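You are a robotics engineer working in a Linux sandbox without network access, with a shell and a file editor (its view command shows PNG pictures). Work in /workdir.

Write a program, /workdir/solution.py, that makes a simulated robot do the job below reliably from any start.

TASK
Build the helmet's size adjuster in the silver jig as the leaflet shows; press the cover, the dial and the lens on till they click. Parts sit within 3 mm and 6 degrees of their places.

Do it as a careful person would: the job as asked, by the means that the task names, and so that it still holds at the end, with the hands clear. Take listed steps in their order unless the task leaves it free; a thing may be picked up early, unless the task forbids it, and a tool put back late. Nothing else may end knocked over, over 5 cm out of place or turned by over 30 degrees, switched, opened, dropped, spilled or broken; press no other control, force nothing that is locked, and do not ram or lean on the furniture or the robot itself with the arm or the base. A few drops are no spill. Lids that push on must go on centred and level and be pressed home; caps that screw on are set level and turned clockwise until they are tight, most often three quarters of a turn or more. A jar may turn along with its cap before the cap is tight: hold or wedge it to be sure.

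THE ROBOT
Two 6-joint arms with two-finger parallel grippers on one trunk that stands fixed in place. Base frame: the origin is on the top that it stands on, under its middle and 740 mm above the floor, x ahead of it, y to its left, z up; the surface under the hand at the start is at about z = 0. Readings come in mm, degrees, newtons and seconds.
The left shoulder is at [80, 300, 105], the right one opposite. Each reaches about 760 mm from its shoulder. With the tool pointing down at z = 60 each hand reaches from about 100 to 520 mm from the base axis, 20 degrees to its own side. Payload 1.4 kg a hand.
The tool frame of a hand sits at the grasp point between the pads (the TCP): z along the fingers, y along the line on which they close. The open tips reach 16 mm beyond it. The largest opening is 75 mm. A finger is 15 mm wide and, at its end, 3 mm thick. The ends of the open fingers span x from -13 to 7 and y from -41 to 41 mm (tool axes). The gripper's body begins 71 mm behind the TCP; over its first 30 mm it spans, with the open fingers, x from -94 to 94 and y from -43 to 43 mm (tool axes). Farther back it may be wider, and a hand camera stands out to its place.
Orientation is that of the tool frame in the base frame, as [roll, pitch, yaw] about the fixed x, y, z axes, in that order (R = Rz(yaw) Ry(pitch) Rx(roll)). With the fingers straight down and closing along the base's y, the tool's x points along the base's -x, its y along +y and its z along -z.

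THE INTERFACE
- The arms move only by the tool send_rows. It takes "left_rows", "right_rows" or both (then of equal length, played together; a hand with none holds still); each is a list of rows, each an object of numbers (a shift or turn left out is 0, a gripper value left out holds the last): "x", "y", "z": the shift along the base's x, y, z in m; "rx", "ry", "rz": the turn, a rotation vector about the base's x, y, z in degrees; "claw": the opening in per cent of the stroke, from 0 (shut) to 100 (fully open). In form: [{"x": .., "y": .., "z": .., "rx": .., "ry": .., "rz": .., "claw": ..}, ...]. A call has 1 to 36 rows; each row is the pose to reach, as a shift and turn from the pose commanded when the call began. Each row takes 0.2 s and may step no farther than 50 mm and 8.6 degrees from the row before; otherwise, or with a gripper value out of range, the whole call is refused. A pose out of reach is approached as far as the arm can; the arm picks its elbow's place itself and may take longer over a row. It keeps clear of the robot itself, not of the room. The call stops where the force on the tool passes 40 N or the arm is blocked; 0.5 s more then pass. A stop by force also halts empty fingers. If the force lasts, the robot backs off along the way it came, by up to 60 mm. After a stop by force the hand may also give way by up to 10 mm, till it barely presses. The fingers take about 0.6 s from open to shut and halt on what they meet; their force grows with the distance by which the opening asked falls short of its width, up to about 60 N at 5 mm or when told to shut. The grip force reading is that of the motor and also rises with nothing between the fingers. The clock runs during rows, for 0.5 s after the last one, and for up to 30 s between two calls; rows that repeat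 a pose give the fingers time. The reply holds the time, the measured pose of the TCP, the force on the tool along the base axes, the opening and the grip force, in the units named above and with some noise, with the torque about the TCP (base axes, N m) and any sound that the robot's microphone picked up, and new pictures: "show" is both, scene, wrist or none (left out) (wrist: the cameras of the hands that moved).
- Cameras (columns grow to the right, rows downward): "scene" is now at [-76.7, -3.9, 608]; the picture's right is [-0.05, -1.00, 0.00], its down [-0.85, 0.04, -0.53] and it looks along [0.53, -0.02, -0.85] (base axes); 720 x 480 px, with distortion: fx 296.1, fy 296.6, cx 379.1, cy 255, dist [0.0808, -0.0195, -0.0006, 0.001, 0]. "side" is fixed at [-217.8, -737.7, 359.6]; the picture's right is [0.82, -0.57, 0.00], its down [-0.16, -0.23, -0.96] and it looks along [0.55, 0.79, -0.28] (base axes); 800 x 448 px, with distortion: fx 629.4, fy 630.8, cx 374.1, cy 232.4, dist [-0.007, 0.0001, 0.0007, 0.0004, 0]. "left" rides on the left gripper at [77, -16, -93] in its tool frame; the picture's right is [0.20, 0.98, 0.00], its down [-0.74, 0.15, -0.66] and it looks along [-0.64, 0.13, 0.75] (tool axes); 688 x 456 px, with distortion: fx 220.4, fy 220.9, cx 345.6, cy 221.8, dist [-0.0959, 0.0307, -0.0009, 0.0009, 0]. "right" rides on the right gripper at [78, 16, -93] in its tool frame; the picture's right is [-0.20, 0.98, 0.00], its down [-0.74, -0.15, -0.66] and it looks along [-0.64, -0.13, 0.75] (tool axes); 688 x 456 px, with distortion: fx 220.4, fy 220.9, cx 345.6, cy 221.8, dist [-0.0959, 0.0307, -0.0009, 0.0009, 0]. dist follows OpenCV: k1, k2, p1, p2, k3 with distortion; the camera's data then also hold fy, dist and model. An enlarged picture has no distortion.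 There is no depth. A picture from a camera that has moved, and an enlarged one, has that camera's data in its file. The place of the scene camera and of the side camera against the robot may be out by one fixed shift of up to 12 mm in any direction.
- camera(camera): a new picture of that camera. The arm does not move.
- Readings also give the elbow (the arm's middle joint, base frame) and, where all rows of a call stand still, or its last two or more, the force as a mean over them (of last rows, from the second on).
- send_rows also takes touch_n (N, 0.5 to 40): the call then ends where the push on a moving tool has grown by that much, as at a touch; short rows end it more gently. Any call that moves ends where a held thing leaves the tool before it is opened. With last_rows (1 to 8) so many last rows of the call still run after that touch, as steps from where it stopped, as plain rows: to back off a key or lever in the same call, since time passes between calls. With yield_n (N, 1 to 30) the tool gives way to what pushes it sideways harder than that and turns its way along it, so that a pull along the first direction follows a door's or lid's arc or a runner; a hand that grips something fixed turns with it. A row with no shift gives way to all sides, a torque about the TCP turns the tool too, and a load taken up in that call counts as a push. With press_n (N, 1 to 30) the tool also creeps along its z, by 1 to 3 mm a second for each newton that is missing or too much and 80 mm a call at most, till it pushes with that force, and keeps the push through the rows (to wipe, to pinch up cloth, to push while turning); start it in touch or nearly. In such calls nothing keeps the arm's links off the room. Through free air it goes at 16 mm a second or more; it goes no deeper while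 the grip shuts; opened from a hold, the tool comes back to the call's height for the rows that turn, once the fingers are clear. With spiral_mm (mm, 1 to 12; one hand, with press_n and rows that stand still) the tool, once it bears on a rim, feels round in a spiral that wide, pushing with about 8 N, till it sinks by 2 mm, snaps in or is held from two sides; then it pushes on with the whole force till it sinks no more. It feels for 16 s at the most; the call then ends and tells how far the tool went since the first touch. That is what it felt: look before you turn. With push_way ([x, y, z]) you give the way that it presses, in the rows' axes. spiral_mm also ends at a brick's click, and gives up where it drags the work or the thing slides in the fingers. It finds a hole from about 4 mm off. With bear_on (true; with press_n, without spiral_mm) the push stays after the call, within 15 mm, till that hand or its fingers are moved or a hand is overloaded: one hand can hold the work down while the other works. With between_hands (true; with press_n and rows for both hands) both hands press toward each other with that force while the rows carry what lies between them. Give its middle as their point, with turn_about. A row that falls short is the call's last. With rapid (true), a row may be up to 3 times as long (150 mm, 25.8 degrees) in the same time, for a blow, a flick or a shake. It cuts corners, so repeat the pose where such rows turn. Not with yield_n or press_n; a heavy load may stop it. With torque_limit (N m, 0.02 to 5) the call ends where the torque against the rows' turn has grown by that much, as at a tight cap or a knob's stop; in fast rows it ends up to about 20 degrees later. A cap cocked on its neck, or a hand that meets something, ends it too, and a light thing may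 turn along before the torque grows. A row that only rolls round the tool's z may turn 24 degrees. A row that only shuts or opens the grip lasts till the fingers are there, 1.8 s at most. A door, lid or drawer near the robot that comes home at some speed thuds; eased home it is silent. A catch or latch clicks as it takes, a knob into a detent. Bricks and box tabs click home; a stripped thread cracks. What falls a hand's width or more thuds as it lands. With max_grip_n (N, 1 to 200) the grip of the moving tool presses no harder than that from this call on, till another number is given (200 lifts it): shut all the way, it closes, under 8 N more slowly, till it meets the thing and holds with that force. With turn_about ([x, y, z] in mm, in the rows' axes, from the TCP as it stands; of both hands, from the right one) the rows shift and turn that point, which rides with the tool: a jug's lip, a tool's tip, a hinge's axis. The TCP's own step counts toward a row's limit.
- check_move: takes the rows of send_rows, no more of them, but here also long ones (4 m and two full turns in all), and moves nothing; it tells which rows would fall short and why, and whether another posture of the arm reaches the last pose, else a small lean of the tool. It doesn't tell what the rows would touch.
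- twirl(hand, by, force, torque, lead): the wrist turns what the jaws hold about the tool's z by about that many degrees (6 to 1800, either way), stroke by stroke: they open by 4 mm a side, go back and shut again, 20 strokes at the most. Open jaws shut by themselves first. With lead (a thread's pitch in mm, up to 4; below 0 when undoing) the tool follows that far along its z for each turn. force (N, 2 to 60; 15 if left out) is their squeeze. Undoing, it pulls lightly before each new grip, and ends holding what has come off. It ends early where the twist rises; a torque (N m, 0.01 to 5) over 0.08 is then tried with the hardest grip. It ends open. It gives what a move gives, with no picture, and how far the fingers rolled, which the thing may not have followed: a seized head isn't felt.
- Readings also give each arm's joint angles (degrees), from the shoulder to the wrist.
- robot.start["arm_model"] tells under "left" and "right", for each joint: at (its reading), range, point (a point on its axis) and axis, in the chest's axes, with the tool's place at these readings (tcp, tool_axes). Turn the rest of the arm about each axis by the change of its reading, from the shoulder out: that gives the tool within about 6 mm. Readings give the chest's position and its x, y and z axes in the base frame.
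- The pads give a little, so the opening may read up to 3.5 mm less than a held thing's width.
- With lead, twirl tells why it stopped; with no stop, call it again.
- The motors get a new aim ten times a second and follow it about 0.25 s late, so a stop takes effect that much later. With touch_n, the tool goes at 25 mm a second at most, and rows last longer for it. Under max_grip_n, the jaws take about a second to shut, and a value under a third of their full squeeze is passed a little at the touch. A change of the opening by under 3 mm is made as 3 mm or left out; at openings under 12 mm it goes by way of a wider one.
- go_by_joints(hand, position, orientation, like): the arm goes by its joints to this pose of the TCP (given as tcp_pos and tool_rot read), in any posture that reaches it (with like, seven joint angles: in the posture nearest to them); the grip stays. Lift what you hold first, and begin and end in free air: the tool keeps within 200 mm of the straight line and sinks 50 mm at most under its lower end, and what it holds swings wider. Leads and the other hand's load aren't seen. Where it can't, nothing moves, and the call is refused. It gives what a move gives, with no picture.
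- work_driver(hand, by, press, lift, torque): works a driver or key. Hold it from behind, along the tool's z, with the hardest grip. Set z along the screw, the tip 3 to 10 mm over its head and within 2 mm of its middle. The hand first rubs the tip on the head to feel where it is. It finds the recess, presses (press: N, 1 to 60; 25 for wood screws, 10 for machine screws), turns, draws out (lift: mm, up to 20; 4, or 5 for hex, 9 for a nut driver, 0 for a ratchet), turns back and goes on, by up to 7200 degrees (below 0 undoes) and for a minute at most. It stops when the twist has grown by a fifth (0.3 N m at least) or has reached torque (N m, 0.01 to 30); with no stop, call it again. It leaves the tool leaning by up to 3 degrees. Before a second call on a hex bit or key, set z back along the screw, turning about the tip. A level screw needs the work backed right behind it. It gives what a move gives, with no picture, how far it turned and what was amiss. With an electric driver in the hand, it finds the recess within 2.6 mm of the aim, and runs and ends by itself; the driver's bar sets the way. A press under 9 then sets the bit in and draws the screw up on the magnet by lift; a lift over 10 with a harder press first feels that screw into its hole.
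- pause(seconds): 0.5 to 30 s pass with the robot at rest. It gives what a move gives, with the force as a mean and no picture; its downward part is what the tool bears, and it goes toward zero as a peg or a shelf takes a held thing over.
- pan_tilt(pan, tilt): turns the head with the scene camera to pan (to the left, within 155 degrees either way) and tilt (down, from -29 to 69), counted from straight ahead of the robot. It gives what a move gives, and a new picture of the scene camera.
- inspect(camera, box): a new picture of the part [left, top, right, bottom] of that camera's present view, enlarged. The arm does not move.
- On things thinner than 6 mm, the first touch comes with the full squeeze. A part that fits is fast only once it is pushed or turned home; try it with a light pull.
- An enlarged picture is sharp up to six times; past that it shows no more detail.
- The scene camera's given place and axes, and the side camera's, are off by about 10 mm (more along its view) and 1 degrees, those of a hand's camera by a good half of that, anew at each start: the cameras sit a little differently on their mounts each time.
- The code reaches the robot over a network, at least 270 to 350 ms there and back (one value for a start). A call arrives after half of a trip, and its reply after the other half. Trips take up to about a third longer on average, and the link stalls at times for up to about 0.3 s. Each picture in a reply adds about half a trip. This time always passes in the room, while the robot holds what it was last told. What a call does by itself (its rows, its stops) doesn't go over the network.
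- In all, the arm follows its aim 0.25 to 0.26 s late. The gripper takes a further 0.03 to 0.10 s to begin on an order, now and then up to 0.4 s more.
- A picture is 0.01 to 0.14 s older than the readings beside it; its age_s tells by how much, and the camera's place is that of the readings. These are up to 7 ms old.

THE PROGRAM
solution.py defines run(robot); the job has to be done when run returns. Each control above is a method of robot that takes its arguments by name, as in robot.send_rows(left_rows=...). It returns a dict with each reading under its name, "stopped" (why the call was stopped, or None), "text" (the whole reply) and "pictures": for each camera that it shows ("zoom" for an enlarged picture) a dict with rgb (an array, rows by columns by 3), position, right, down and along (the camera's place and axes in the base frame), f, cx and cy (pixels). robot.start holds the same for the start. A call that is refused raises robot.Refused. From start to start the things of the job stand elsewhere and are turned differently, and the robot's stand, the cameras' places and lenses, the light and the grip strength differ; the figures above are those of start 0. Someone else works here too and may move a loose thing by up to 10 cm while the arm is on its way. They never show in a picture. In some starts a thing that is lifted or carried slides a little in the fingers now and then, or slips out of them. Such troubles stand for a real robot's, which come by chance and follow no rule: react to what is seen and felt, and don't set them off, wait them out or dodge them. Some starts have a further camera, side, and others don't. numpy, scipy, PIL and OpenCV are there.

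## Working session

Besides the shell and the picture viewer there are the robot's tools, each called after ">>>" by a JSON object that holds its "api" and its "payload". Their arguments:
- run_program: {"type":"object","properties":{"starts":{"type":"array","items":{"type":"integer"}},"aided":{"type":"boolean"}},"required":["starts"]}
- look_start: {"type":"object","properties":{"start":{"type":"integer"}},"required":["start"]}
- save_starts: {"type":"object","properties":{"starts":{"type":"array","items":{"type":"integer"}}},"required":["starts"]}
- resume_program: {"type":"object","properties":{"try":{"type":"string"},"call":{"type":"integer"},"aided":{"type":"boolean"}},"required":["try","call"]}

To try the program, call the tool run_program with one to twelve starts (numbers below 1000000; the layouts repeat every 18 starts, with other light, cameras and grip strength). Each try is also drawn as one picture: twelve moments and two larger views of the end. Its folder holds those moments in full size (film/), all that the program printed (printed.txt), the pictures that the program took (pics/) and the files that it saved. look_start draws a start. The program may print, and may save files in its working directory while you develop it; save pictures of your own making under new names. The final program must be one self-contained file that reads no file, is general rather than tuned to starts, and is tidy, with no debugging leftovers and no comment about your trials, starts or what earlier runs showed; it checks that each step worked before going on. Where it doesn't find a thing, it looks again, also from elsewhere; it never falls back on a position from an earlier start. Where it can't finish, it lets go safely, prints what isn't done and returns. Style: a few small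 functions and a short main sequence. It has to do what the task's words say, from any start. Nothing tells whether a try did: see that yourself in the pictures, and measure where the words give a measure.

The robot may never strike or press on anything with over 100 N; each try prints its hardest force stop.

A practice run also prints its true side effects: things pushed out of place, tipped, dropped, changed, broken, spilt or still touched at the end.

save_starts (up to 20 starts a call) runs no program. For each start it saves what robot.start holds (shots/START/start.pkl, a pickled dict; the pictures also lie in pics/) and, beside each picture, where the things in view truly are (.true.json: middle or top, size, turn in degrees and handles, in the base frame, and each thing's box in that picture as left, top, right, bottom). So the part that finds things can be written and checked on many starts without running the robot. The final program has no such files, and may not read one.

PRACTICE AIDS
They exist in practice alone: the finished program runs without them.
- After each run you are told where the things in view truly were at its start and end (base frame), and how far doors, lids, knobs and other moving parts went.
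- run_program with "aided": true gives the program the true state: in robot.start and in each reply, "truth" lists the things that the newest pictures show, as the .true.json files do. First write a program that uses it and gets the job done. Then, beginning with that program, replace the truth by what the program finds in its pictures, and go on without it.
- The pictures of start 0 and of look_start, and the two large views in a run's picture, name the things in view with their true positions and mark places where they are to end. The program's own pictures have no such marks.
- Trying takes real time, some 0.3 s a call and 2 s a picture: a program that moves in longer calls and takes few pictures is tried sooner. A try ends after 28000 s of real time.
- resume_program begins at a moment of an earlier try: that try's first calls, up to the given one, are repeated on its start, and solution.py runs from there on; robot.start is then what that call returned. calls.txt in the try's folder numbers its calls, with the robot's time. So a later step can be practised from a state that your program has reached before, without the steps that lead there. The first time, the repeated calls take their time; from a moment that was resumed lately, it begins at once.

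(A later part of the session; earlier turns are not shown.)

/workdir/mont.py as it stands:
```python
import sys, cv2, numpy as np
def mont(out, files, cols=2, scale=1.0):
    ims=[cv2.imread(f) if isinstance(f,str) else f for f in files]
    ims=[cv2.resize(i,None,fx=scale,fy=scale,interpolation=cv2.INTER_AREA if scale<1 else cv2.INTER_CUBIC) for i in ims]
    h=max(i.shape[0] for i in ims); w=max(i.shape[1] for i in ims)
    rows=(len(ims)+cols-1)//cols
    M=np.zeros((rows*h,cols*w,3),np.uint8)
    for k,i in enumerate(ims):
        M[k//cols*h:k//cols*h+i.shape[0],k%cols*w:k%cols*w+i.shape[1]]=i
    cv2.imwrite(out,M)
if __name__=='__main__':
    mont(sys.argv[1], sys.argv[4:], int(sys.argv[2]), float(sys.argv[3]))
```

```bash
cd /workdir && cat src/f_plan.py
```

```text
# ---------------------------------------------------------------- choosing grasps, places and routes

GAP = 11.0       # the open fingers are this much wider than a part
REGRASP = 30.0   # the cost of setting a part down to take it anew; costs are about degrees of tilt
FIRST = operator.itemgetter(0)


@functools.cache
def hand_points(shut, opening):
    """Points on the fingers, all along their stroke, and on the gripper's body; and the room that each needs."""
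    profile = [(5.6, 16), (0, 16), (-5.2, 16), (-10.7, 10.4), (-16, 4.8), (-27, -7), (-38, -20), (-50, -32),
               (5.6, 8), (5.6, 0), (5.6, -10), (5.6, -30), (5.6, -52), (-8, 3), (-14, -10)]
    fingers = [(x, k * y, z) for x, z in profile for k in (-1, 1)
               for y in np.linspace(shut / 2 + 1, opening / 2 + np.interp(-z, (-16, 10.7, 53), (2.8, 7.6, 25.2)), 3)]
    body = list(itertools.product((-94, -47, 0, 47, 94), (-43, 0, 43), (-71, -105)))
    return np.array(fingers + body), np.r_[np.zeros(len(fingers)), np.full(len(body), 8.0)]


def grasp_of(part, yaw, tilt):
    """The tool's pose in the frame of a part."""
    R, lift = downward(yaw, tilt), 5.5 * abs(math.sin(math.radians(tilt)))
    x, z, _ = part.grip
    return pose(R, (x, 0, z + lift) - R @ FINGERTIP)


def lean_of(T):
    """How far a tool pose leans from pointing straight down."""
    return 180 - tilt_of(T)


def strain(arm, T, *others):
    """How awkward a tool pose is for an arm, which also has to reach the other poses."""
    slack = min(map(arm.slack, (T, *others)))
    if slack < 2.5:
        return math.inf
    _, radius, _, _, _, roll = arm.posture(T)
    return max(0, 10 - slack) + 0.02 * abs(roll) + 0.02 * abs(radius - 300)


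class Planner:
    def __init__(self, arms, things):
        self.arms, self.things = arms, things

    def others(self, part, loose=False):
        return [thing for thing in self.things if thing is not part and thing.pose is not None
                and (not loose or isinstance(thing, Part) and not thing.fitted)]

    def room(self, arm, T, part, opening, load=()):
        """How near the arm and a load (points, tool frame) come to anything but the part, and to what."""
        points, margins = hand_points(part.grip[2] if part else 0, opening)
        bones = arm.bones(T)
        limbs = np.linspace(bones[1:-1], bones[2:], 4).reshape(-1, 3)
        points = np.vstack([apply(T, np.vstack([points, *load])) + (0, 0, 3), limbs])
        margins = np.r_[margins, np.zeros(len(points) - len(margins) - len(limbs)), np.full(len(limbs), 50)]
        gaps = [((thing.distance(points) - margins).min(), thing) for thing in self.others(part)]
        return min(gaps + [((points[:, 2] - margins).min(), None)], key=FIRST)

    def crowding(self, arm, T, part):
        """The cost of a tight fit for the open hand, and the loose part to be moved first, if there is one."""
        room, thing = self.room(arm, T, part, part.grip[2] + GAP)
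        return (25, thing) if room < 0.5 and thing in self.others(part, loose=True) else (7 * max(0, 4 - room), None)

    def in_the_way(self, part, T, margin):
        """A loose part that would come within margin of this one, on its way up from T."""
        points = np.vstack([apply(raised(T, height), part.shape.points[::4]) for height in (5, 10, 15)])
        return next((thing for thing in self.others(part, loose=True) if thing.distance(points).min() < margin), None)

    def seating(self, arm, part, hold, jig):
        """Cost and pose for putting a part, held in this way, into the jig; and the part in the way of the hand."""
        goals = [jig @ part.seat @ upright((0, 0, 0), turn) for turn in part.turns]
        lean = lean_of(goals[0] @ inv(hold))
        costs = [(strain(arm, T, raised(T, part.entry + 22)), goal) for goal in goals for T in [goal @ inv(hold)]]
        cost, goal = min(costs, key=FIRST)
        if lean > 21 or cost == math.inf:
            return math.inf, None, None
        crowding, blocker = self.crowding(arm, goal @ inv(hold), part)
        return (cost + lean + crowding if crowding < 28 else math.inf), goal, blocker

    def grasps(self, part, jig, toppled=False):
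        """Every arm and kind of grasp for a part, with the cost of what follows the pick."""
        tilts = (0, 8, -8, 16, -16, 24, -24, 32, 40) if not toppled else (52, -52)
        for arm, yaw, tilt in itertools.product(self.arms, (0,) if len(part.turns) > 1 else (0, 180), tilts):
            grasp = grasp_of(part, yaw, tilt)
            cost, _, blocker = self.seating(arm, part, inv(grasp), jig)
            yield (arm, grasp, cost, blocker) if cost < REGRASP + abs(tilt) + 25 * bool(blocker) else (arm, grasp, REGRASP + abs(tilt), None)

    def best_pick(self, part, place, grasps):
        """Cost, arm, grasp and the part in the way, for the best way to take a part that lies at a place."""
        options, best = [], (math.inf, None, None, None)
        for (arm, grasp, later, blocker), turn in itertools.product(grasps, part.turns):
            grasp = upright((0, 0, 0), turn) @ grasp
            T = place @ grasp
            cost = later + 0.3 * lean_of(T) + strain(arm, T, backed(T, 40), raised(T, 22))
            cost += sum(25 for other, R in part.attempts if other is arm and norm(rotvec(R.T @ T[:3, :3])) < 20)
            options.append((cost, arm, grasp, blocker))
        for cost, arm, grasp, blocker in sorted(options, key=FIRST):
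            if cost < best[0]:
                crowding, neighbour = self.crowding(arm, place @ grasp, part)
                best = min(best, (cost + crowding, arm, grasp, neighbour or blocker), key=FIRST)
        return best

    def pick(self, part, jig):
        """The best arm and grasp for a part, and the part that has to be moved first, if any."""
        cost, *choice = self.best_pick(part, part.pose, list(self.grasps(part, jig, tilt_of(part.pose) > 70)))
        if cost == math.inf:
            raise Trouble(f"the {part.name} is out of reach")
        self.cost = cost  #DEV
        return choice

    def spot(self, arm, part, hold, jig):
        """A free place on the bench for a part held in this way, from which it can well be taken to the jig."""
        grasps = [grasp for grasp in self.grasps(part, jig) if grasp[2] < REGRASP]
        excess = max(0, lean_of(inv(hold)) - 38)
        lean = rot(unit(np.cross(inv(hold)[:3, 2], (0, 0, -1))), min(excess, 20))
        here, outline, options = arm.pose()[:2, 3], part.shape.points[::5], []
        for x, y in itertools.product(range(130, 470, 30), range(-420, 421, 30)):
            if min(thing.distance(np.array([(x, y, 2.0)])).min() for thing in self.others(part)) > 32:
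                for yaw in range(0, 360, 20):
                    goal = upright((x, y, 0), yaw) @ pose(lean, (0, 0, -(outline @ lean[2]).min()))
                    cost = strain(arm, goal @ inv(hold), raised(goal @ inv(hold), 40))
                    options.append((cost + 0.02 * norm(here - (x, y)) + 0.02 * norm(jig[:2, 3] - (x, y)), yaw, goal))
        best, onward = (math.inf, None), {}
        for cost, yaw, goal in sorted(options, key=FIRST):
            if cost >= best[0]:
                break
            key = (*goal[:2, 3], yaw if len(part.turns) < 3 else 0)
            if key not in onward:
                room = min(thing.distance(apply(goal, outline) + (0, 0, 1)).min() for thing in self.others(part))
                onward[key] = 0.5 * max(0, 35 - room) + 10 * max(0, 15 - room)
                if cost + onward[key] < best[0]:
                    onward[key] += min(60, self.best_pick(part, upright((*goal[:2, 3], 0), yaw), grasps)[0])
            if cost + onward[key] < best[0]:
                cost += onward[key] + self.crowding(arm, raised(goal @ inv(hold), 2), part)[0]
                best = min(best, (cost, goal), key=FIRST)
        if best[1] is None:
            raise Trouble(f"there is no free place for the {part.name}")
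        return best[1]

    def route(self, arm, goal, part=None, hold=None):
        """Tool poses up, across and down to the goal, as low as is safe."""
        load = [] if hold is None else [apply(hold, part.shape.points[::12])]
        start, best = arm.pose(), (-math.inf, None)
        for drawn_in, height in itertools.product((math.inf, 300, 220), (55, 80, 105, 135)):
            ends = [arm.lifted(T, height, drawn_in) for T in (start, goal)]
            ways = [arm.lifted(start, height), *ends, arm.lifted(goal, height)]
            across = [T for A, B in zip(ways, ways[1:]) for T in arm.between(A, B)]
            room = min([self.room(arm, T, part if load else None, 50, load)[0] if arm.slack(T) > 0 else -50
                        for T in across], default=math.inf)
            if room > best[0]:
                best = room, arm.between(start, ways[0], 0.6) + across + arm.between(ways[-1], goal, 0.6)
            if room > 22:
                break
        self.route_room = best[0]  #DEV
        return best[1]
```

```bash
cd /workdir && cat src/g_job.py src/devlog.py build.py
```

```text
# ---------------------------------------------------------------- keeping track of the bench

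PARKED = (120, 280, 180)  # swing outward, radius and height of the wrist
LOOKOUTS = PARKED, (0, 380, 175), (140, 380, 170), (-25, 300, 180)
CONFIRMED = 0.42  # a thing counts as seen where this share of its edges shows


@dataclass
class Held:
    arm: Arm
    part: Part
    hold: np.ndarray    # the part's pose in the tool frame
    share: float = 1.0  # the share of its edges that showed there

    def pose(self):
        return self.arm.pose() @ self.hold

    def tool_for(self, T, height=0.0):
        return raised(T @ inv(self.hold), height)


class Bench:
    """The robot, and what it knows of the things before it."""

    def __init__(self, robot):
        self.arms = [Arm(robot, side) for side in ("left", "right")]
        self.scene, self.scene_error = Camera(robot, "scene"), np.eye(4)
        self.stand, self.leaflet, self.jig, *self.trays = fixtures()
        self.parts = parts()
        self.things = [self.stand, self.leaflet, self.jig, *self.trays, *self.parts]
        self.planner = Planner(self.arms, self.things)
        self.assembly = jig_shape()
        self.held = None
        robot.pan_tilt(pan=0, tilt=60)

    def loose(self):
        return [part for part in self.parts if not part.fitted]

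    def go(self, arm, goal, opening=None):
        load = (self.held.part, self.held.hold) if self.held and self.held.arm is arm else ()
        arm.follow(self.planner.route(arm, goal, *load), opening)
        log_arm(arm, "go room %.0f" % self.planner.route_room, gap(goal, arm.pose()))  #DEV

    def park(self, arm, place=PARKED):
        goal = arm.tool([place[0] * arm.sign, *place[1:], 0, 0, 0])
        if norm(gap(arm.pose(), goal)) > 40:
            self.go(arm, goal)

    def overview(self):
        """A picture of the whole bench, tied to the base frame by the arms' base plates."""
        view = self.scene.panorama()
        T, share = locate(self.stand.shape, view, np.eye(4), 50, (12, 12, 15, 0.7, 0.7, 1), 2)
        if share > 0.65:
            self.scene_error = T
        view.T = inv(self.scene_error) @ view.T
        return view

    def search(self, view):
        """Look in a view for all that hasn't been seen clearly; the plain grey parts come last."""
        search = Search(view, [(self.stand.shape, np.eye(4), -20)] + [(arm.bulk(), np.eye(4), 0) for arm in self.arms])
        loose, supports = sorted(self.loose(), key=lambda part: part.colour is None), []
        for thing in [thing for thing in self.things if thing not in loose] + loose:
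            if thing.clarity < 1:
                clarity, T = search.find(thing, supports if thing in loose else [])
                if T is not None and clarity > thing.clarity:
                    thing.clarity, thing.pose = clarity, T
            if thing.clarity > 0:
                search.claim(thing)
                if thing is self.leaflet:
                    search.masks.append((thing.shape, thing.pose, 0))
                elif thing not in loose or thing.edge and thing.colour:
                    supports.append(thing)
        log_search(self, view)  #DEV

    def survey(self, wanted):
        """Find the loose things anew, with the arms in one place after the other till the wanted ones are clear."""
        for thing in self.leaflet, *self.loose():
            thing.clarity = 0.0
        for place in LOOKOUTS:
            for arm in self.arms:
                self.park(arm, place)
            self.search(self.overview())
            if all(thing.clarity >= 1 for thing in wanted):
                break
        for part in self.loose():
            part.pose = part.pose if part.clarity else None
        if self.jig.pose is None:
            raise Trouble("the jig isn't to be seen")
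        self.jig.pose = upright((*self.jig.pose[:2, 3], 0), yaw_of(self.jig.pose) % 180 - 180)
        bands = [part for part in self.loose() if part.rests is PROPPED]
        found = sorted((band.pose for band in bands if band.clarity), key=lambda T: norm(gap(T, self.jig.pose)[:2]))
        for band, T in itertools.zip_longest(bands, found):
            band.pose = T

    def sight_jig(self, arm, view, rough=False):
        """Correct the arm by where its camera sees the jig with the parts in it. Returns that pose."""
        search = (30, (10, 10, 4, 2, 2, 4), 10) if rough else (8, (3, 3, 1.5, 0.7, 0.7, 1))
        seen, share = locate(self.assembly, view, self.jig.pose, *search)
        log_fit("jig", view, self.assembly, self.jig.pose, seen, share)  #DEV
        if share < CONFIRMED:
            raise Trouble("the jig doesn't look as it should")
        arm.correct(seen, self.jig.pose)
        return seen

    def employ(self, arm):
        """Get the other arm out of the way, and let this one take its bearings if it has none."""
        self.park(next(other for other in self.arms if other is not arm))
        if not arm.oriented:
            x, y, _ = self.jig.pose[:3, 3] - arm.shoulder
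            arm.calibrate()
            self.go(arm, arm.tool([math.degrees(math.atan2(y, x)), min(math.hypot(x, y) - 10, 400), 150, 0, 0, 0]))
            self.sight_jig(arm, arm.look(around(apply(self.jig.pose, [(-110, 0, 12), (110, 0, 12)]), 45)), rough=True)
            arm.oriented = True
            log("  error", arm.side, arm.error)  #DEV


# ---------------------------------------------------------------- picking up and setting down

def extent(part, T, margin):
    return around(apply(T, part.shape.corners()), margin)


def gripping(arm, part):
    return -5 < arm.opening() - part.grip[2] < 3


def sight_part(arm, part, rough):
    """Measure with the hand's camera where a part lies."""
    view = arm.look(extent(part, part.pose, 18 if rough else 5))
    if rough:
        roll, pitch = np.minimum(12, 400 / np.abs(part.shape.points).max(axis=0)[1::-1])
        leans = [(0, 0, 0), (roll, 0, 0), (-roll, 0, 0), (0, pitch, 0), (0, -pitch, 0)]
        leans += [(180, 0, 0)] * (tilt_of(part.pose) > 70)
        seen, share = locate(part.detail, view, part.pose, 22, (10, 10, 4, 3, 3, 4), 6, leans)
    else:
        seen, share = locate(part.detail, view, part.pose, 4, (2, 2, 1, 1.5, 1.5, 2))
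    log_fit(part.name + (" rough" if rough else " fine"), view, part.detail, part.pose, seen, share)  #DEV
    if share < CONFIRMED:
        part.misses.append(part.pose[:3, 3])
        raise Trouble(f"the {part.name} isn't where it was")
    part.pose = seen


def sight_held(held, view):
    """Measure how a part sits in the fingers; if it doesn't show as well as before, it may have slid."""
    shape, expected = held.part.detail, held.pose()
    seen, share = fit(shape, [view], expected, (0.7, 0.7, 0.5, 1, 1, 1), (3, 2, 1.5, 1, 1))
    if share < 0.85 * held.share:
        leans = [angle * held.hold[1, :3] for angle in (0, 5, -5, 11, -11, 18, -18)]
        seen, share = max((seen, share), locate(shape, view, expected, 8, [2] * 6, 0, leans), key=lambda f: f[1])
    log_fit(held.part.name + " held", view, shape, expected, seen, share)  #DEV
    if share < CONFIRMED or not gripping(held.arm, held.part):
        raise Trouble(f"the {held.part.name} isn't held as it should be")
    held.hold, held.share = inv(held.arm.pose()) @ seen, share


def approach(bench, part):
    """Bring an open hand just over a part. Returns the arm, and the grasp."""
    clear = part.shape.corners()[:, 2].max() - part.grip[1] + 3
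    for _ in range(3):
        arm, grasp, _ = bench.planner.pick(part, bench.jig.pose)
        log_plan(bench, part, arm, grasp)  #DEV
        bench.employ(arm)
        thought = part.pose
        part.attempts.append((arm, (thought @ grasp)[:3, :3]))
        bench.go(arm, backed(thought @ grasp, clear + 20), part.grip[2] + GAP)
        sight_part(arm, part, rough=True)
        twist = upright((0, 0, 0), -yaw_of(inv(thought) @ part.pose) * (len(part.turns) > 2))
        if norm(gap(thought, part.pose @ twist)) < 12 and arm.slack(part.pose @ twist @ grasp) > 1:
            arm.settle(backed(part.pose @ twist @ grasp, clear), 1.5, 2, 1.5)
            return arm, twist @ grasp
        part.attempts.pop()
    raise Trouble(f"the place of the {part.name} is unclear")


def take(bench, part):
    """Pick a part up."""
    arm, grasp = approach(bench, part)
    sight_part(arm, part, rough=False)
    arm.move(backed(part.pose @ grasp, 3), 0.3)
    arm.settle(part.pose @ grasp, 1.0, 0.8, 1.2, tries=5)
    held = Held(arm, part, inv(arm.pose()) @ part.pose)
    log_arm(arm, "grasp", gap(part.pose @ grasp, arm.pose()))  #DEV
    arm.grip(0)
    log_arm(arm, "shut")  #DEV
    if not gripping(arm, part):
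        raise Trouble(f"the fingers missed the {part.name}")
    bench.held = held
    arm.move(raised(arm.pose(), 28))
    sight_held(held, arm.look(extent(part, held.pose(), 6)))
    part.attempts.pop()
    return held


def let_go(bench):
    arm, part = bench.held.arm, bench.held.part
    arm.ease()
    arm.grip(max(arm.opening() + 6, part.grip[2] + GAP))
    log_arm(arm, "open")  #DEV
    bench.held = None
    arm.move(backed(arm.pose(), 32))


def set_down(bench, held):
    """Put the held part in a free place on the bench."""
    arm, goal = held.arm, bench.planner.spot(held.arm, held.part, held.hold, bench.jig.pose)
    log("  spot", goal[:3, 3], round(yaw_of(goal)), round(tilt_of(goal)))  #DEV
    bench.go(arm, held.tool_for(goal, 28))
    arm.settle(held.tool_for(goal, 7), 3, 2, 3)
    for _ in range(3):
        if arm.load() < 3:
            arm.press(3, rows=6)
            log_arm(arm, "touch", gap(goal, held.pose()))  #DEV
    held.part.pose = upright((*held.pose()[:2, 3], 0), yaw_of(held.pose()))
    let_go(bench)


def free_hands(bench):
    """Put down what is held, and take the hands away from the work."""
    held = bench.held
    if held and held.arm.opening() > 3:
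        held.arm.ease()
        held.arm.move(raised(held.arm.pose(), 25))
        set_down(bench, held)
    bench.held = None
    for arm in bench.arms:
        if arm.pose()[2, 3] < 70:
            arm.ease()
            arm.grip(arm.opening() + 8)
            arm.move(backed(arm.pose(), 32))


# ---------------------------------------------------------------- building

def jig_view(bench, arm, part, T):
    return arm.look(np.r_[extent(part, T, 5), around(apply(bench.jig.pose, (0, 0, 22)), 42)])


def align(bench, held, goal, height):
    """Bring the held part to this height over its seat, and look at both. Returns how much that told."""
    held.arm.settle(held.tool_for(goal, height), 1.0, 1.2)
    before, view = held.pose(), jig_view(bench, held.arm, held.part, held.pose())
    sight_held(held, view)
    view.screens.append((held.part.detail, held.pose(), 1.0))
    bench.sight_jig(held.arm, view)
    return norm(gap(before, held.pose()))


def lower(held, goal):
    """Lower the held part into its seat, feeling for the way if it catches. Returns whether it went in."""
    arm, entry = held.arm, held.part.entry
    limit = goal[2, 3] + (3.5 if held.part.push else 2.3)
    arm.settle(held.tool_for(goal, entry + 3), 0.4, 1.0, 0.4)
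    log_arm(arm, "ready", gap(goal, held.pose()))  #DEV
    for height in np.linspace(entry + 3, 0, math.ceil(entry / 6 + 1.5))[1:]:
        if arm.load() < 4:
            arm.move(held.tool_for(goal, height), 0.15)
            log_arm(arm, "down %.0f" % height, gap(goal, held.pose()))  #DEV
    arm.press(6)
    log_arm(arm, "press", gap(goal, held.pose()))  #DEV
    if held.pose()[2, 3] > limit:
        arm.press(8, spiral_mm=3)
        log_arm(arm, "spiral", gap(goal, held.pose()))  #DEV
    return held.pose()[2, 3] < limit


def insert(bench, held, goal):
    """Put the held part into its seat and let go of it."""
    arm, part = held.arm, held.part
    hover = max(part.entry + 16, bench.assembly.corners()[:, 2].max() - goal[2, 3] + 10)
    bench.go(arm, held.tool_for(goal, hover))
    for _ in range(3):
        align(bench, held, goal, hover)
        for _ in range(3):
            if align(bench, held, goal, part.entry + 4) < 2.0:
                break
        if lower(held, goal):
            part.pose = held.pose()
            return let_go(bench)
        arm.ease()
        arm.move(raised(arm.pose(), 12))
    raise Trouble(f"the {part.name} won't go in")


def check(bench, arm, part, goal):
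    """Look whether a part sits in its seat."""
    view = jig_view(bench, arm, part, goal)
    view.screens.append((part.detail, goal, 1.0))
    jig = bench.sight_jig(arm, view)
    view.screens[-1], expected = (bench.assembly, jig, -0.2), jig @ inv(bench.jig.pose) @ goal
    seen, share = locate(part.detail, view, expected, 4, (1, 1, 1.5, 2, 2, 2), 6 * (len(part.turns) > 2))
    log_fit(part.name + " done", view, part.detail, expected, seen, share)  #DEV
    miss = inv(expected) @ seen
    askew = max(tilt_of(miss), abs(yaw_of(miss)) * (len(part.turns) < 3))
    if share < CONFIRMED or norm(miss[:2, 3]) > 2.2 or miss[2, 3] > (4 if part.push else 2.2) or askew > 4:
        raise Trouble(f"the {part.name} doesn't sit right")
    part.pose = goal @ miss


def press_home(arm, part, goal):
    """Press on the middle of a part with the fingertips till it clicks."""
    opening, level = part.push
    turns = [downward(yaw, tilt) for yaw in range(0, 360, 15) for tilt in (0, 8, 16)]
    T = min((pose(R, apply(goal, (0, 0, level)) - R @ FINGERTIP) for R in turns),
            key=lambda T: strain(arm, T, raised(T, 25)) + lean_of(T) + 0.1 * norm(gap(T, arm.pose())[3:]))
    arm.follow(arm.between(arm.pose(), raised(T, 22), 0.5), opening)
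    arm.settle(raised(T, 5), 0.8, 1.5, 3)
    for force, rows in (5, 6), (14, 6), (24, 8), (30, 14):
        if not arm.clicked:
            arm.press(force, rows)
            log_arm(arm, "push %d" % force, gap(T, arm.pose()))  #DEV
    for _ in range(5):
        if not arm.clicked and arm.load() < 35 and not arm.reply["stopped"]:
            arm.send([np.r_[0, 0, -2.0 * k, 0, 0, 0] for k in (1, 2, 2)])
            log_arm(arm, "more", gap(T, arm.pose()))  #DEV
    arm.ease()
    log_arm(arm, "eased", gap(T, arm.pose()))  #DEV
    arm.move(raised(arm.pose(), 25))
    if not arm.clicked:
        raise Trouble(f"the {part.name} didn't click")


def advance(bench, part):
    """Carry a part, or one that is in its way, to its next place."""
    planner, jig = bench.planner, bench.jig.pose
    if part.pose is None:
        raise Trouble(f"the {part.name} isn't to be seen")
    blocker = (planner.in_the_way(part, part.pose, 0) or planner.in_the_way(part, raised(jig @ part.seat, -5), 5)
               or planner.pick(part, jig)[2])
    held = take(bench, blocker or part)
    cost, goal, blocker = planner.seating(held.arm, held.part, held.hold, jig)
    log("  seating %.0f" % cost, blocker and blocker.name)  #DEV
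    if held.part is not part or cost == math.inf or blocker:
        return set_down(bench, held)
    held.arm.clicked = False
    insert(bench, held, goal)
    if not (part.push and held.arm.clicked):
        check(bench, held.arm, part, goal)
    if part.push and not held.arm.clicked:
        press_home(held.arm, part, goal)
    part.pose, part.fitted, part.clarity = upright(goal[:3, 3], yaw_of(part.pose)), True, math.inf
    bench.assembly.join(part.detail, inv(jig) @ part.pose)


def fit_part(bench, part):
    troubled = False
    for _ in range(10):
        try:
            if troubled:
                free_hands(bench)
                bench.survey([part])
                troubled = False
            advance(bench, part)
        except Trouble as trouble:
            print(f"Trying again, as {trouble}.")
            log("TROUBLE", trouble)  #DEV
            troubled = True
        if part.fitted:
            return
    raise Trouble(f"the {part.name} could not be fitted")


def run(robot):
    bench = Bench(robot)
    try:
        bench.survey(bench.things)
        for part in bench.parts:
            log("==", part.name, "t=%.0f" % max(a.reply["clock"] for a in bench.arms))  #DEV
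            fit_part(bench, part)
        print("The size adjuster is built.")
    except Trouble as trouble:
        print(f"Stopped, as {trouble}. Not fitted:", ", ".join(part.name for part in bench.loose()))
        free_hands(bench)
    for arm in bench.arms:
        bench.park(arm)
    log("end t=%.0f" % max(a.reply["clock"] for a in bench.arms))  #DEV


# ==== DEV
import pickle, time, json, os
np.set_printoptions(precision=1, suppress=True, linewidth=200, floatmode='fixed')
COUNT = [0]
def log(*a):
    with open('log.txt', 'a') as f: print(*a, file=f)
def keep(view, tag, items, **kw):
    COUNT[0] += 1; n = COUNT[0]; os.makedirs('ov', exist_ok=True)
    rgb = np.clip(view.rgb, 0, 255).astype(np.uint8)
    flat = lambda s: s.__dict__
    pickle.dump(dict(png=cv2.imencode('.png', rgb)[1], f=view.f, cx=view.centre[0], cy=view.centre[1], T=view.T, tag=tag,
                     screens=[(flat(s), T, g) for s, T, g in view.screens], **kw), open('ov/%03d.pkl' % n, 'wb'))
    im = rgb[:, :, ::-1].copy()
    for shape, T in items:
        p, t = view.visible(shape, T)
        if len(p) == 0: continue
        best = view.match(apply(T, p), t @ T[:3, :3].T, 1.0)[3]
        for u, b in zip(view.project(apply(T, p))[0], best):
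            cv2.circle(im, tuple(int(round(x)) for x in u), 1, (0, 255, 0) if b > .4 else (0, 0, 255), -1)
    cv2.putText(im, '%d %s' % (n, tag), (5, 20), 0, .6, (0, 255, 255), 2)
    cv2.imwrite('ov/%03d.jpg' % n, im)
    return n
def log_fit(tag, view, shape, expected, seen, share):
    n = keep(view, '%s %.2f' % (tag, share), [(shape, seen)], expected=expected, seen=seen, shape=shape.__dict__)
    log('  #%d %s %.2f' % (n, tag, share), gap(expected, seen), 'at', seen[:3, 3], 'tilt %.0f' % tilt_of(seen))
def log_search(bench, view):
    n = keep(view, 'search', [(t.shape, t.pose) for t in bench.things if t.clarity > 0])
    log('  #%d search' % n, '; '.join('%s %.1f' % (t.name, t.clarity) + (' (%.0f,%.0f,%.0f t%.0f)' % (*t.pose[:3, 3], tilt_of(t.pose)) if t.clarity else '') for t in bench.things if t.clarity < 99))
def log_plan(bench, part, arm, grasp):
    T = part.pose @ grasp
    log('  plan', part.name, arm.side, 'cost %.0f tilt %.0f lean %.0f' % (bench.planner.cost, lean_of(grasp), lean_of(T)), 'room %.1f' % bench.planner.room(arm, T, part, part.grip[2] + GAP)[0], arm.posture(T))
def log_arm(arm, tag, off=None):
    r = arm.reply
    log('    ', tag, '' if off is None else off, 'F', r[arm.side + '_ft_force'], 'open', arm.opening(), *[l[:200] for l in r['text'].split('\n') if not l.startswith(('left', 'right', 'chest', 'head', 'clock', 'stops so'))])
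import glob,sys,re
dev='final' not in sys.argv
s=''.join(open(f).read() for f in sorted(glob.glob('/workdir/src/[a-g]_*.py')))
if dev: s+=open('/workdir/src/devlog.py').read()
else: s=''.join(l for l in s.splitlines(True) if not l.rstrip().endswith('#DEV'))
compile(s,'solution.py','exec'); open('/workdir/solution.py','w').write(s); print(len(s.splitlines()),'lines', 'dev' if dev else 'final')
```

```bash
cd /workdir && ls runs && cut -c1-190 runs/011_start39/log.txt | sed -n '/== pinion/,/== ratchet/p'
```

```text
002_start0
003_start12
004_start12
005_start12
006_start12
007_start12
008_start18
008_start19
008_start20
009_start21
009_start22
009_start23
009_start24
009_start25
009_start26
009_start27
009_start28
009_start29
009_start30
009_start31
009_start32
010_start33
010_start34
010_start35
011_start39
== pinion t=200
  plan pinion left cost 3 tilt 0 lean 0 room 14.0 [-43.8 305.8  88.3   0.0  -0.0  -1.4]
     go room 28 [-0.9 -4.3  5.8 -0.4 -0.1 -0.3] F [2.2, -1.6, 1.7] open 22.8
  #38 pinion rough 0.73 [ 3.5 -1.4 -0.8  0.4  0.0 -6.0] at [253.2 118.2  -0.8] tilt 0
  #39 pinion fine 0.64 [ 0.6  0.5 -0.3  0.1 -0.4 -0.0] at [253.7 118.7  -1.1] tilt 1
     grasp [ 0.3  0.2 -0.1 -0.2 -0.0 -0.1] F [1.0, 0.3, -0.2] open 22.8
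     shut  F [0.0, 0.8, 0.8] open 10.6
  #40 pinion held 0.69 [-1.2  1.4  2.0  0.7  1.0  0.0] at [251.8 120.6  25.1] tilt 2
  seating 8 None
     go room 46 [ 2.1  0.2  5.5 -0.5 -0.3  0.4] F [0.2, 0.1, 0.4] open 10.6
  #41 pinion held 0.74 [-0.2 -0.0 -0.0  0.1  0.4 -0.0] at [339.9  60.6  53.3] tilt 0
  #42 jig 0.48 [ 0.8  0.1  0.6 -0.2 -0.2 -0.3] at [340.9  60.1   0.6] tilt 0
  #43 pinion held 0.71 [-0.0 -0.0 -0.0 -0.1 -0.0  0.0] at [340.4  60.4  41.9] tilt 1
  #44 jig 0.50 [ 0.6  0.7 -0.3 -0.1  0.1  0.1] at [340.7  60.7  -0.3] tilt 0
     ready [-0.9 -0.3 26.0 -0.0  0.3 -0.0] F [1.0, -0.5, 0.0] open 10.6
     down 21 [ 0.0  0.2 22.7 -0.1  0.1 -0.2] F [1.1, 0.0, -0.3] open 10.6
     down 16 [-0.0  0.0 16.8 -0.3 -0.3 -0.1] F [1.7, -1.9, 1.0] open 10.6
     down 11 [ 0.4  0.0 12.0  0.0 -0.1 -0.1] F [0.2, 0.2, 0.8] open 10.6
     down 5 [-0.1  0.1  5.2 -0.1 -0.2 -0.1] F [-0.3, 0.2, 0.0] open 10.6
     down 0 [-0.5  0.4  1.1  0.2  0.2  0.2] F [1.5, -2.0, 2.3] open 10.6
     press [-0.2  0.7  0.8 -0.0 -0.1  0.3] F [0.6, -0.8, 4.9] open 10.6
     open  F [0.1, -0.2, 3.7] open 22.4
  #45 jig 0.50 [ 0.1  1.1  0.4  0.4 -0.2 -0.0] at [340.2  61.1   0.4] tilt 0
  #46 pinion done 0.74 [ 0.9 -0.3  0.2  0.2 -0.8 -0.0] at [341.0  60.7  15.1] tilt 1
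== cover t=246
  plan cover left cost 6 tilt 0 lean 1 room 6.0 [ -8.1 415.6  79.9   0.5  -0.3  34.3]
     go room 29 [ 1.5 -1.8  7.0  0.4 -0.2 -0.4] F [-0.4, -0.3, 0.6] open 49.5
  #47 cover rough 0.88 [  4.9 -12.0  -0.7  -0.0  -0.7   0.2] at [435.0 209.2  -1.1] tilt 0
  plan cover left cost 6 tilt 0 lean 0 room 5.3 [ -9.7 420.0  79.7  -0.2  -0.2  36.0]
     go room 31 [-0.5  2.5  0.3  0.3 -0.1  0.2] F [-0.1, -0.5, 0.2] open 49.5
  #48 cover rough 0.87 [-0.8 -2.0  0.1  0.0  0.0 -0.3] at [434.3 207.1  -1.0] tilt 0
  #49 cover fine 0.89 [-0.4  0.0  0.2 -0.1 -0.2  0.0] at [433.8 207.2  -0.8] tilt 0
     grasp [ 0.7 -0.6  0.1  0.1 -0.1  0.2] F [0.6, 0.2, -0.1] open 49.5
     shut  F [-0.2, 0.4, 0.5] open 38.3
  #50 cover held 0.87 [ 1.0 -0.4  0.2 -0.1 -0.0 -0.2] at [434.6 206.2  20.5] tilt 1
  seating 3 None
     go room 26 [-2.7 -0.5  3.9 -0.1  0.6  0.1] F [1.2, -1.4, 1.2] open 38.3
  #51 cover held 0.88 [ 0.0 -0.1 -0.2 -0.0 -0.1 -0.0] at [340.5  60.3  46.5] tilt 0
  #52 jig 0.59 [ 0.5 -1.2 -0.6  0.1  0.4  0.1] at [340.6  58.8  -0.6] tilt 0
  #53 cover held 0.90 [-0.0  0.1  0.1  0.0  0.1  0.0] at [339.6  60.4  35.3] tilt 0
  #54 jig 0.55 [-0.9 -0.9 -0.1 -0.3  0.1  0.1] at [339.2  59.2  -0.1] tilt 0
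     ready [ 0.3 -0.2 17.0 -0.0 -0.0 -0.1] F [0.3, -0.5, -0.3] open 38.3
     down 12 [ 0.2  0.7 15.1 -0.0 -0.0 -0.0] F [4.5, -3.6, 2.4] open 38.3
     down 6 [-0.8 -0.2 14.4 -0.3 -0.4 -0.0] F [1.9, -0.9, 4.6] open 38.3
     press [-0.3 -0.4 13.9 -0.6 -0.6  0.0] F [0.9, -1.7, 8.3] open 38.3
     spiral [ 0.2  0.3 13.5 -0.8 -3.3 -0.3] F [-2.0, 2.4, 7.7] open 38.3 the left tool went since the first touch: [-0.3, 0.0, -0.2]
  #55 cover held 0.87 [ 0.0 -0.1 -0.1 -0.0 -0.0  0.0] at [340.0  60.4  48.2] tilt 1
  #56 jig 0.58 [ 0.1  0.3 -0.2  0.2  0.1 -0.0] at [340.2  60.3  -0.2] tilt 0
  #57 cover held 0.91 [-0.0  0.0  0.1 -0.0  0.0 -0.0] at [339.8  60.6  33.5] tilt 1
  #58 jig 0.55 [-0.0  0.2 -0.3  0.8 -0.4  0.2] at [340.1  60.2  -0.3] tilt 1
     ready [-0.1 -0.3 16.9 -0.7 -0.3  0.0] F [-2.2, 0.1, -0.2] open 38.3
     down 12 [ 0.0 -0.7 15.3 -0.6 -0.1  0.0] F [-0.7, 0.0, 0.6] open 38.3
     down 6 [ 0.0 -0.8 14.9 -0.4 -0.0  0.1] F [1.3, -1.4, 7.5] open 38.3
     press [ 0.1 -0.4 14.4 -0.4  0.1  0.1] F [1.2, -1.2, 7.6] open 38.3
     spiral [-0.6 -1.8 14.7  0.1 -2.1 -0.9] F [2.1, -0.4, 12.1] open 38.3 the left tool went since the first touch: [0.2, -0.3, 0.5]
  #59 cover held 0.88 [-0.0 -0.1 -0.0  0.2  0.0  0.0] at [340.2  60.1  48.1] tilt 1
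  #60 jig 0.57 [-0.1  0.8 -0.2 -0.8 -2.3 -0.1] at [340.0  60.8  -0.2] tilt 2
  #61 cover held 0.91 [ 0.0  0.1  0.0 -0.0  0.0  0.0] at [339.6  60.3  34.3] tilt 1
  #62 jig 0.57 [ 0.9 -1.2 -1.0  0.2 -0.8 -0.1] at [341.0  58.8  -1.0] tilt 1
     ready [-0.1 -0.4 17.8 -0.3  0.4 -0.1] F [-0.5, 0.9, -0.3] open 38.3
     down 12 [ 1.6 -0.9 14.4 -0.3 -0.3  0.1] F [-0.6, 0.5, 0.0] open 38.3
     down 6 [-0.1 -0.1  5.7 -0.2 -0.3 -0.2] F [1.9, -0.4, 0.5] open 38.3
     down 0 [ 0.3 -0.4  2.8  0.3 -0.1 -0.1] F [-0.4, 0.6, 2.5] open 38.3
     press [ 0.8 -0.6  2.2  0.2 -0.1 -0.1] F [1.0, -0.2, 6.7] open 38.3
     open  F [-0.7, 1.1, 1.0] open 49.2
  #63 jig 0.62 [-0.6 -1.0  0.8 -0.5  0.7 -0.3] at [339.5  59.0   0.8] tilt 1
  #64 cover done 0.91 [-0.6  0.7  1.7  0.1  1.8  0.3] at [339.0  59.8  18.4] tilt 2
     push 5 [-0.2  0.5  3.0 -0.5 -0.7  0.3] F [1.2, -1.5, 5.5] open 21.1
     push 14 [ 0.0  0.3  2.5 -0.9 -1.2  0.3] F [0.9, -1.9, 11.6] open 21.1
     push 24 [ 0.6  0.8  0.6 -1.4 -2.2  0.2] F [-0.7, -1.1, 19.3] open 21.1 heard: snap
     eased [ 1.0  0.7  2.3 -0.7 -1.5  0.2] F [-1.2, 0.9, 1.4] open 21.1
== ratchet ring t=397
```

```bash
cd /workdir && cat ov.py devv.py t4.py t7.py par.sh; ls runs/011_start39 | head -30
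```

```text
import sys,glob
from mont import mont
# ov.py run cols scale idx...   -> v/a.png
run=sorted(glob.glob('runs/%s*'%sys.argv[1]))[-1]
fs=[f for i in sys.argv[4:] for f in sorted(glob.glob('%s/ov/%03d*.jpg'%(run,int(i))))]
mont('v/a.png',fs,int(sys.argv[2]),float(sys.argv[3]))
import pickle,sys,time,inspect,glob,json,os
for _f in sorted(glob.glob('/workdir/src/[a-g]_*.py')): exec(compile(open(_f).read(),_f,'exec'))
from mont import mont
np.set_printoptions(precision=2, suppress=True, linewidth=200)
def campose(p):
    R=np.c_[p['right'], p['down'], p['along']]
    return pose(Rotation.from_matrix(R).as_matrix(), p['position'])
def readpose(r, side):
    return pose(Rotation.from_euler("xyz", r[side + "_tool_rot"], degrees=True).as_matrix(), r[side + "_tcp_pos"])
def undist(p,f=None):
    if 'dist' not in p: return p
    K=np.array([[p['f'],0,p['cx']],[0,p['fy'],p['cy']],[0,0,1]])
    K2=K.copy(); K2[1,1]=K2[0,0]
    return dict(p,rgb=cv2.undistort(p['rgb'],K,np.array(p['dist']),None,K2))
def draw(view, items, scale=1, crop=None, gain=1, text=''):
    im=cv2.resize(np.clip(view.rgb[:,:,::-1].astype(np.float32)*gain,0,255).astype(np.uint8),None,fx=scale,fy=scale,interpolation=cv2.INTER_CUBIC)
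    allp=[]
    for shape,T in items:
        p,t=view.visible(shape,T)
        if len(p)==0: continue
        px=view.project(apply(T,p))[0]
        best=view.match(apply(T,p),t@T[:3,:3].T,1.0)[3]
        allp.append(px)
        for u,b in zip(px,best):
            c=tuple(int(round(x)) for x in (u+.5)*scale-.5)
            cv2.circle(im,c,1 if scale>=1 else 0,(0,255,0) if b>.4 else (0,0,255),-1)
    if crop and allp:
        a=np.vstack(allp)*scale; lo=np.maximum(a.min(0)-crop,0).astype(int); hi=(a.max(0)+crop).astype(int)
        im=im[lo[1]:hi[1],lo[0]:hi[0]].copy()
    if text: cv2.putText(im,text,(5,20),0,.6,(0,255,255),2)
    return im
def flat_dims(fn):
    d={}
    for k,p in inspect.signature(fn).parameters.items():
        if isinstance(p.default,tuple):
            for i,v in enumerate(p.default): d['%s.%d'%(k,i)]=v
        else: d[k]=p.default
    return d
def builder_of(fn):
    def b(d):
        kw={}
        for k,v in d.items():
            if '.' in k: kw[k.split('.')[0]]=kw.get(k.split('.')[0],())+(v,)
            else: kw[k]=v
        return fn(**kw)
    return b
def bundle(fn, free, views, poses, doubt, spreads=(3,2,1.5,1.5,1,1,1,1), pd=1.0, priors=None, d=None):
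    """views[i] (a view or list) sees shape at poses[i]; refines dims."""
    builder=builder_of(fn); d=dict(flat_dims(fn),**(d or {})); d0=dict(d); poses=list(poses); priors=list(poses) if priors is None else priors; n=len(free)
    for sp in spreads:
      for it in range(2):
        s=builder(d); alt=[]
        for k in free:
            e=dict(d); e[k]+=1e-3; alt.append(builder(e))
        N=n+6*len(views); H=np.zeros((N,N)); b=np.zeros(N); sh=[]
        for j,k in enumerate(free): H[j,j]+=1/pd**2; b[j]+=(d0[k]-d[k])/pd**2
        for i,(vs,T) in enumerate(zip(views,poses)):
          sl=slice(n+6*i,n+6*i+6); S=np.diag(1/np.square(doubt,dtype=float)); H[sl,sl]+=S; b[sl]+=S@gap(T,priors[i])
          for v in (vs if isinstance(vs,list) else [vs]):
            eye=apply(inv(T),v.T[:3,3]); P,Tn=s.outline(eye)
            keep=np.flatnonzero(v.contains(v.project(apply(T,P))[0]))
            for o,pl,g in [(s,T,-.08)]+v.screens:
                keep=keep[~o.hides(apply(inv(pl)@T,P[keep]),apply(inv(pl),v.T[:3,3]),g)]
            if len(keep)<5: sh.append(0); continue
            arms=P[keep]@T[:3,:3].T
            off,w,slope,best=v.match(arms+T[:3,3],Tn[keep]@T[:3,:3].T,sp); w=w/sp**2
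            J=np.zeros((len(keep),n+6))
            for j,a in enumerate(alt):
                Q=a.outline(eye)[0]
                if Q.shape==P.shape: J[:,j]=(((Q-P)[keep]/1e-3@T[:3,:3].T)*slope).sum(1)
            J[:,n:]=np.c_[slope,np.radians(np.cross(arms,slope))]
            ix=np.r_[np.arange(n),np.arange(n+6*i,n+6*i+6)]
            H[np.ix_(ix,ix)]+=J.T@(J*w[:,None]); b[ix]+=J.T@(w*off); sh.append(best.mean())
        x=np.linalg.solve(H,b)
        for j,k in enumerate(free): d[k]+=x[j]
        poses=[moved(T,x[n+6*i:n+6*i+6]) for i,T in enumerate(poses)]
    sd=np.sqrt(np.diag(np.linalg.inv(H)))
    print('  '.join('%s=%.2f(%.2f)'%(k,d[k],sd[j]) for j,k in enumerate(free))); print('share',np.array(sh))
    return d,poses
def load(run):
    return pickle.load(open(sorted(glob.glob('/workdir/runs/%s*'%run))[-1]+'/pics.pkl','rb'))
def view_of(p):
    v=View(p,p['T'])
    if 'tool' in p: v.screens=[(finger_shape(p['opening']),p['tool'],.7)]
    return v
def rectify(v, T, xr, yr, s, z=0, gain=1):
    K = np.array([[v.f,0,v.centre[0]],[0,v.f,v.centre[1]],[0,0,1]])
    M = (inv(v.T) @ T)[:3]
    A = np.array([[1/s,0,xr[0]],[0,-1/s,yr[1]],[0,0,z],[0,0,1]])
    im = cv2.warpPerspective(np.clip(v.rgb[:,:,::-1]*float(gain),0,255).astype(np.uint8), K@M@A, (int((xr[1]-xr[0])*s), int((yr[1]-yr[0])*s)), flags=cv2.INTER_CUBIC|cv2.WARP_INVERSE_MAP)
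    for x in range(int(xr[0]//10*10), int(xr[1])+1, 10):
        u=int((x-xr[0])*s); cv2.putText(im,str(x),(u-8,12),0,.35,(0,255,255),1)
        for y in range(int(yr[0]//10*10), int(yr[1])+1, 10):
            cv2.circle(im,(u,int((yr[1]-y)*s)),1,(0,0,255),-1)
    for y in range(int(yr[0]//10*10), int(yr[1])+1, 10):
        cv2.putText(im,str(y),(2,int((yr[1]-y)*s)+4),0,.35,(0,255,255),1)
    return im
JIGXY={0:(340,-40),1:(340,10),12:(340,10),15:(340,10),2:(340,60),3:(340,60),5:(340,60),7:(340,60),4:(240,10),10:(240,10),6:(290,110),8:(340,-40),9:(340,-40),17:(340,-40),11:(290,-90),13:(240,-90),14:(340,-140),16:(290,10)}
NAMES={'adjuster housing':'housing','toothed band':'band','pinion':'pinion','ratchet ring':'ring','brass spacer':'spacer','lamp board':'board','adjuster cover':'cover','ribbed dial':'dial','lamp lens':'lens','leaflet':'leaflet'}
def truths(start):
    things={}
    for cam in ('scene','left','right','side'):
        f='/workdir/shots/%d/pics/000_%s.true.json'%(start%18,cam)
        if os.path.exists(f):
            for t in json.load(open(f))['things']: things[(t['name'],tuple(t['centre']))]=dict(t,name=NAMES[t['name']])
    return list(things.values())
def pano(k,tag='p'):
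    p=pickle.load(open('/workdir/panos/%d%s.pkl'%(k,tag),'rb')); p['rgb']=p['rgb'].astype(np.float32)
    return View(p,p['T'])
def tpano(k,tag='p'):
    v=pano(k,tag); v.T=pickle.load(open('/workdir/panos/true.pkl','rb'))[k]; return v

class FakeRobot:
    def __init__(s,k): s.start=pickle.load(open('/workdir/shots/%d/start.pkl'%k,'rb'))
def fakearm(k,side,tag='p'):
    a=Arm(FakeRobot(k),side)
    if tag=='p':
        T=a.tool([110*a.sign,280,200,0,0,0]); a.reply=dict(a.reply); a.reply[side+'_tcp_pos']=T[:3,3]; a.reply[side+'_tool_rot']=Rotation.from_matrix(T[:3,:3]).as_euler('xyz',degrees=True)
    return a
def log_search(*a): pass
log=log_fit=log_arm=log_plan=log_search
# offline survey -> worlds/k.pkl
from devv import *
os.makedirs('worlds',exist_ok=True)
def log_search(*a): pass
class B(Bench):
    def __init__(s,k):
        r=FakeRobot(k); r.pan_tilt=lambda **kw:None; Bench.__init__(s,r); s.k=k; s.tags=list('psps'); s.n=0
        s.scene.panorama=lambda: pano(k,s.tags.pop(0))
    def park(s,arm,place=None):
        arm.reply=fakearm(s.k,arm.side,s.tags[0]).reply
        if len(s.tags)==2: raise StopIteration
for k in map(int,sys.argv[1:]):
    b=B(k); out=[str(k)]; t0=time.time()
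    try: b.survey(b.things)
    except StopIteration: out.append('UNCLEAR')
    for th in b.things[1:]:
        out.append('%s %.1f'%(th.name.split()[-1][:3],th.clarity))
        tt=[t for t in truths(k) if t['name']==th.name.split()[-1] and t['name']!='leaflet']
        if tt and th.pose is not None:
            c=apply(th.pose,(th.shape.corners().min(0)+th.shape.corners().max(0))/2)
            t=min(tt,key=lambda t:norm(c-t['centre'])); e=norm((c-t['centre'])[:2]); dz=c[2]-t['centre'][2]; dt=tilt_of(th.pose)-t['tilt']
            if e>5 or abs(dz)>4 or abs(dt)>5: out.append('[e%.0f z%.0f t%.0f/%d]'%(e,dz,tilt_of(th.pose),t['tilt']))
    pickle.dump({t.name:t.pose for t in b.things},open('worlds/%d.pkl'%k,'wb')); print(*out,'v%d %.0fs'%(4-len(b.tags),time.time()-t0),flush=True)
# offline planner test
from devv import *
for k in map(int,sys.argv[1:]):
    r=FakeRobot(k); r.pan_tilt=lambda **kw:None; b=Bench(r); W=pickle.load(open('worlds/%d.pkl'%k,'rb'))
    for t in b.things: t.pose=W[t.name]
    def put(arm,T):
        arm.reply=dict(arm.reply); arm.reply[arm.side+'_tcp_pos']=T[:3,3]; arm.reply[arm.side+'_tool_rot']=Rotation.from_matrix(T[:3,:3]).as_euler('xyz',degrees=True)
    for a in b.arms: put(a,a.tool([120*a.sign,280,180,0,0,0]))
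    P,J=b.planner,b.jig.pose; out=[]; t0=time.time(); rooms=[]
    try:
      for part in b.parts:
        for _ in range(4):
            bl=P.in_the_way(part,part.pose,0) or P.in_the_way(part,raised(J@part.seat,-5),5) or P.pick(part,J)[2]
            m=bl or part; arm,g,_=P.pick(m,J); c=P.cost; T=m.pose@g
            P.route(arm,backed(T,35)); rooms.append(P.route_room)
            s='%s:%s c%.0f l%.0f r%.0f'%(m.name.split()[-1][:3],arm.side[0],c,lean_of(T),P.room(arm,T,m,m.grip[2]+GAP)[0]); put(arm,raised(T,28))
            cost,goal,b2=P.seating(arm,m,inv(g),J)
            if m is not part or cost==math.inf or b2:
                goal=P.spot(arm,m,inv(g),J); P.route(arm,raised(goal@g,28),m,inv(g)); rooms.append(P.route_room)
                m.pose=upright((*goal[:2,3],0),yaw_of(goal)); out.append(s+' ->(%.0f,%.0f l%.0f)'%(*goal[:2,3],lean_of(goal@g))); put(arm,backed(goal@g,32))
            else:
                P.route(arm,raised(goal@g,30),m,inv(g)); rooms.append(P.route_room)
                m.pose=goal; m.fitted=True; out.append(s+('>l%.0f'%lean_of(goal@g) if lean_of(goal@g)>1 else '')); put(arm,backed(goal@g,32)); break
        else: out.append('FAILED')
    except Trouble as e: out.append(str(e))
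    print(k,' | '.join(out),'minroom %.0f'%min(rooms),'%.0fs'%(time.time()-t0),flush=True)
export OMP_NUM_THREADS=1 OPENBLAS_NUM_THREADS=1; (python "$@" 0 1 2 3 4 5 6 7 8 > v/o1 2>&1 & python "$@" 9 10 11 12 13 14 15 16 17 > v/o2 2>&1; wait); cat v/o1 v/o2
calls.txt
film
film.png
log.txt
ov
pics
printed.txt
solution.py
```

```bash
cd /workdir && python ov.py 011 2 1.0 45 46 53 54 63 64
```

```text
(no output)
```

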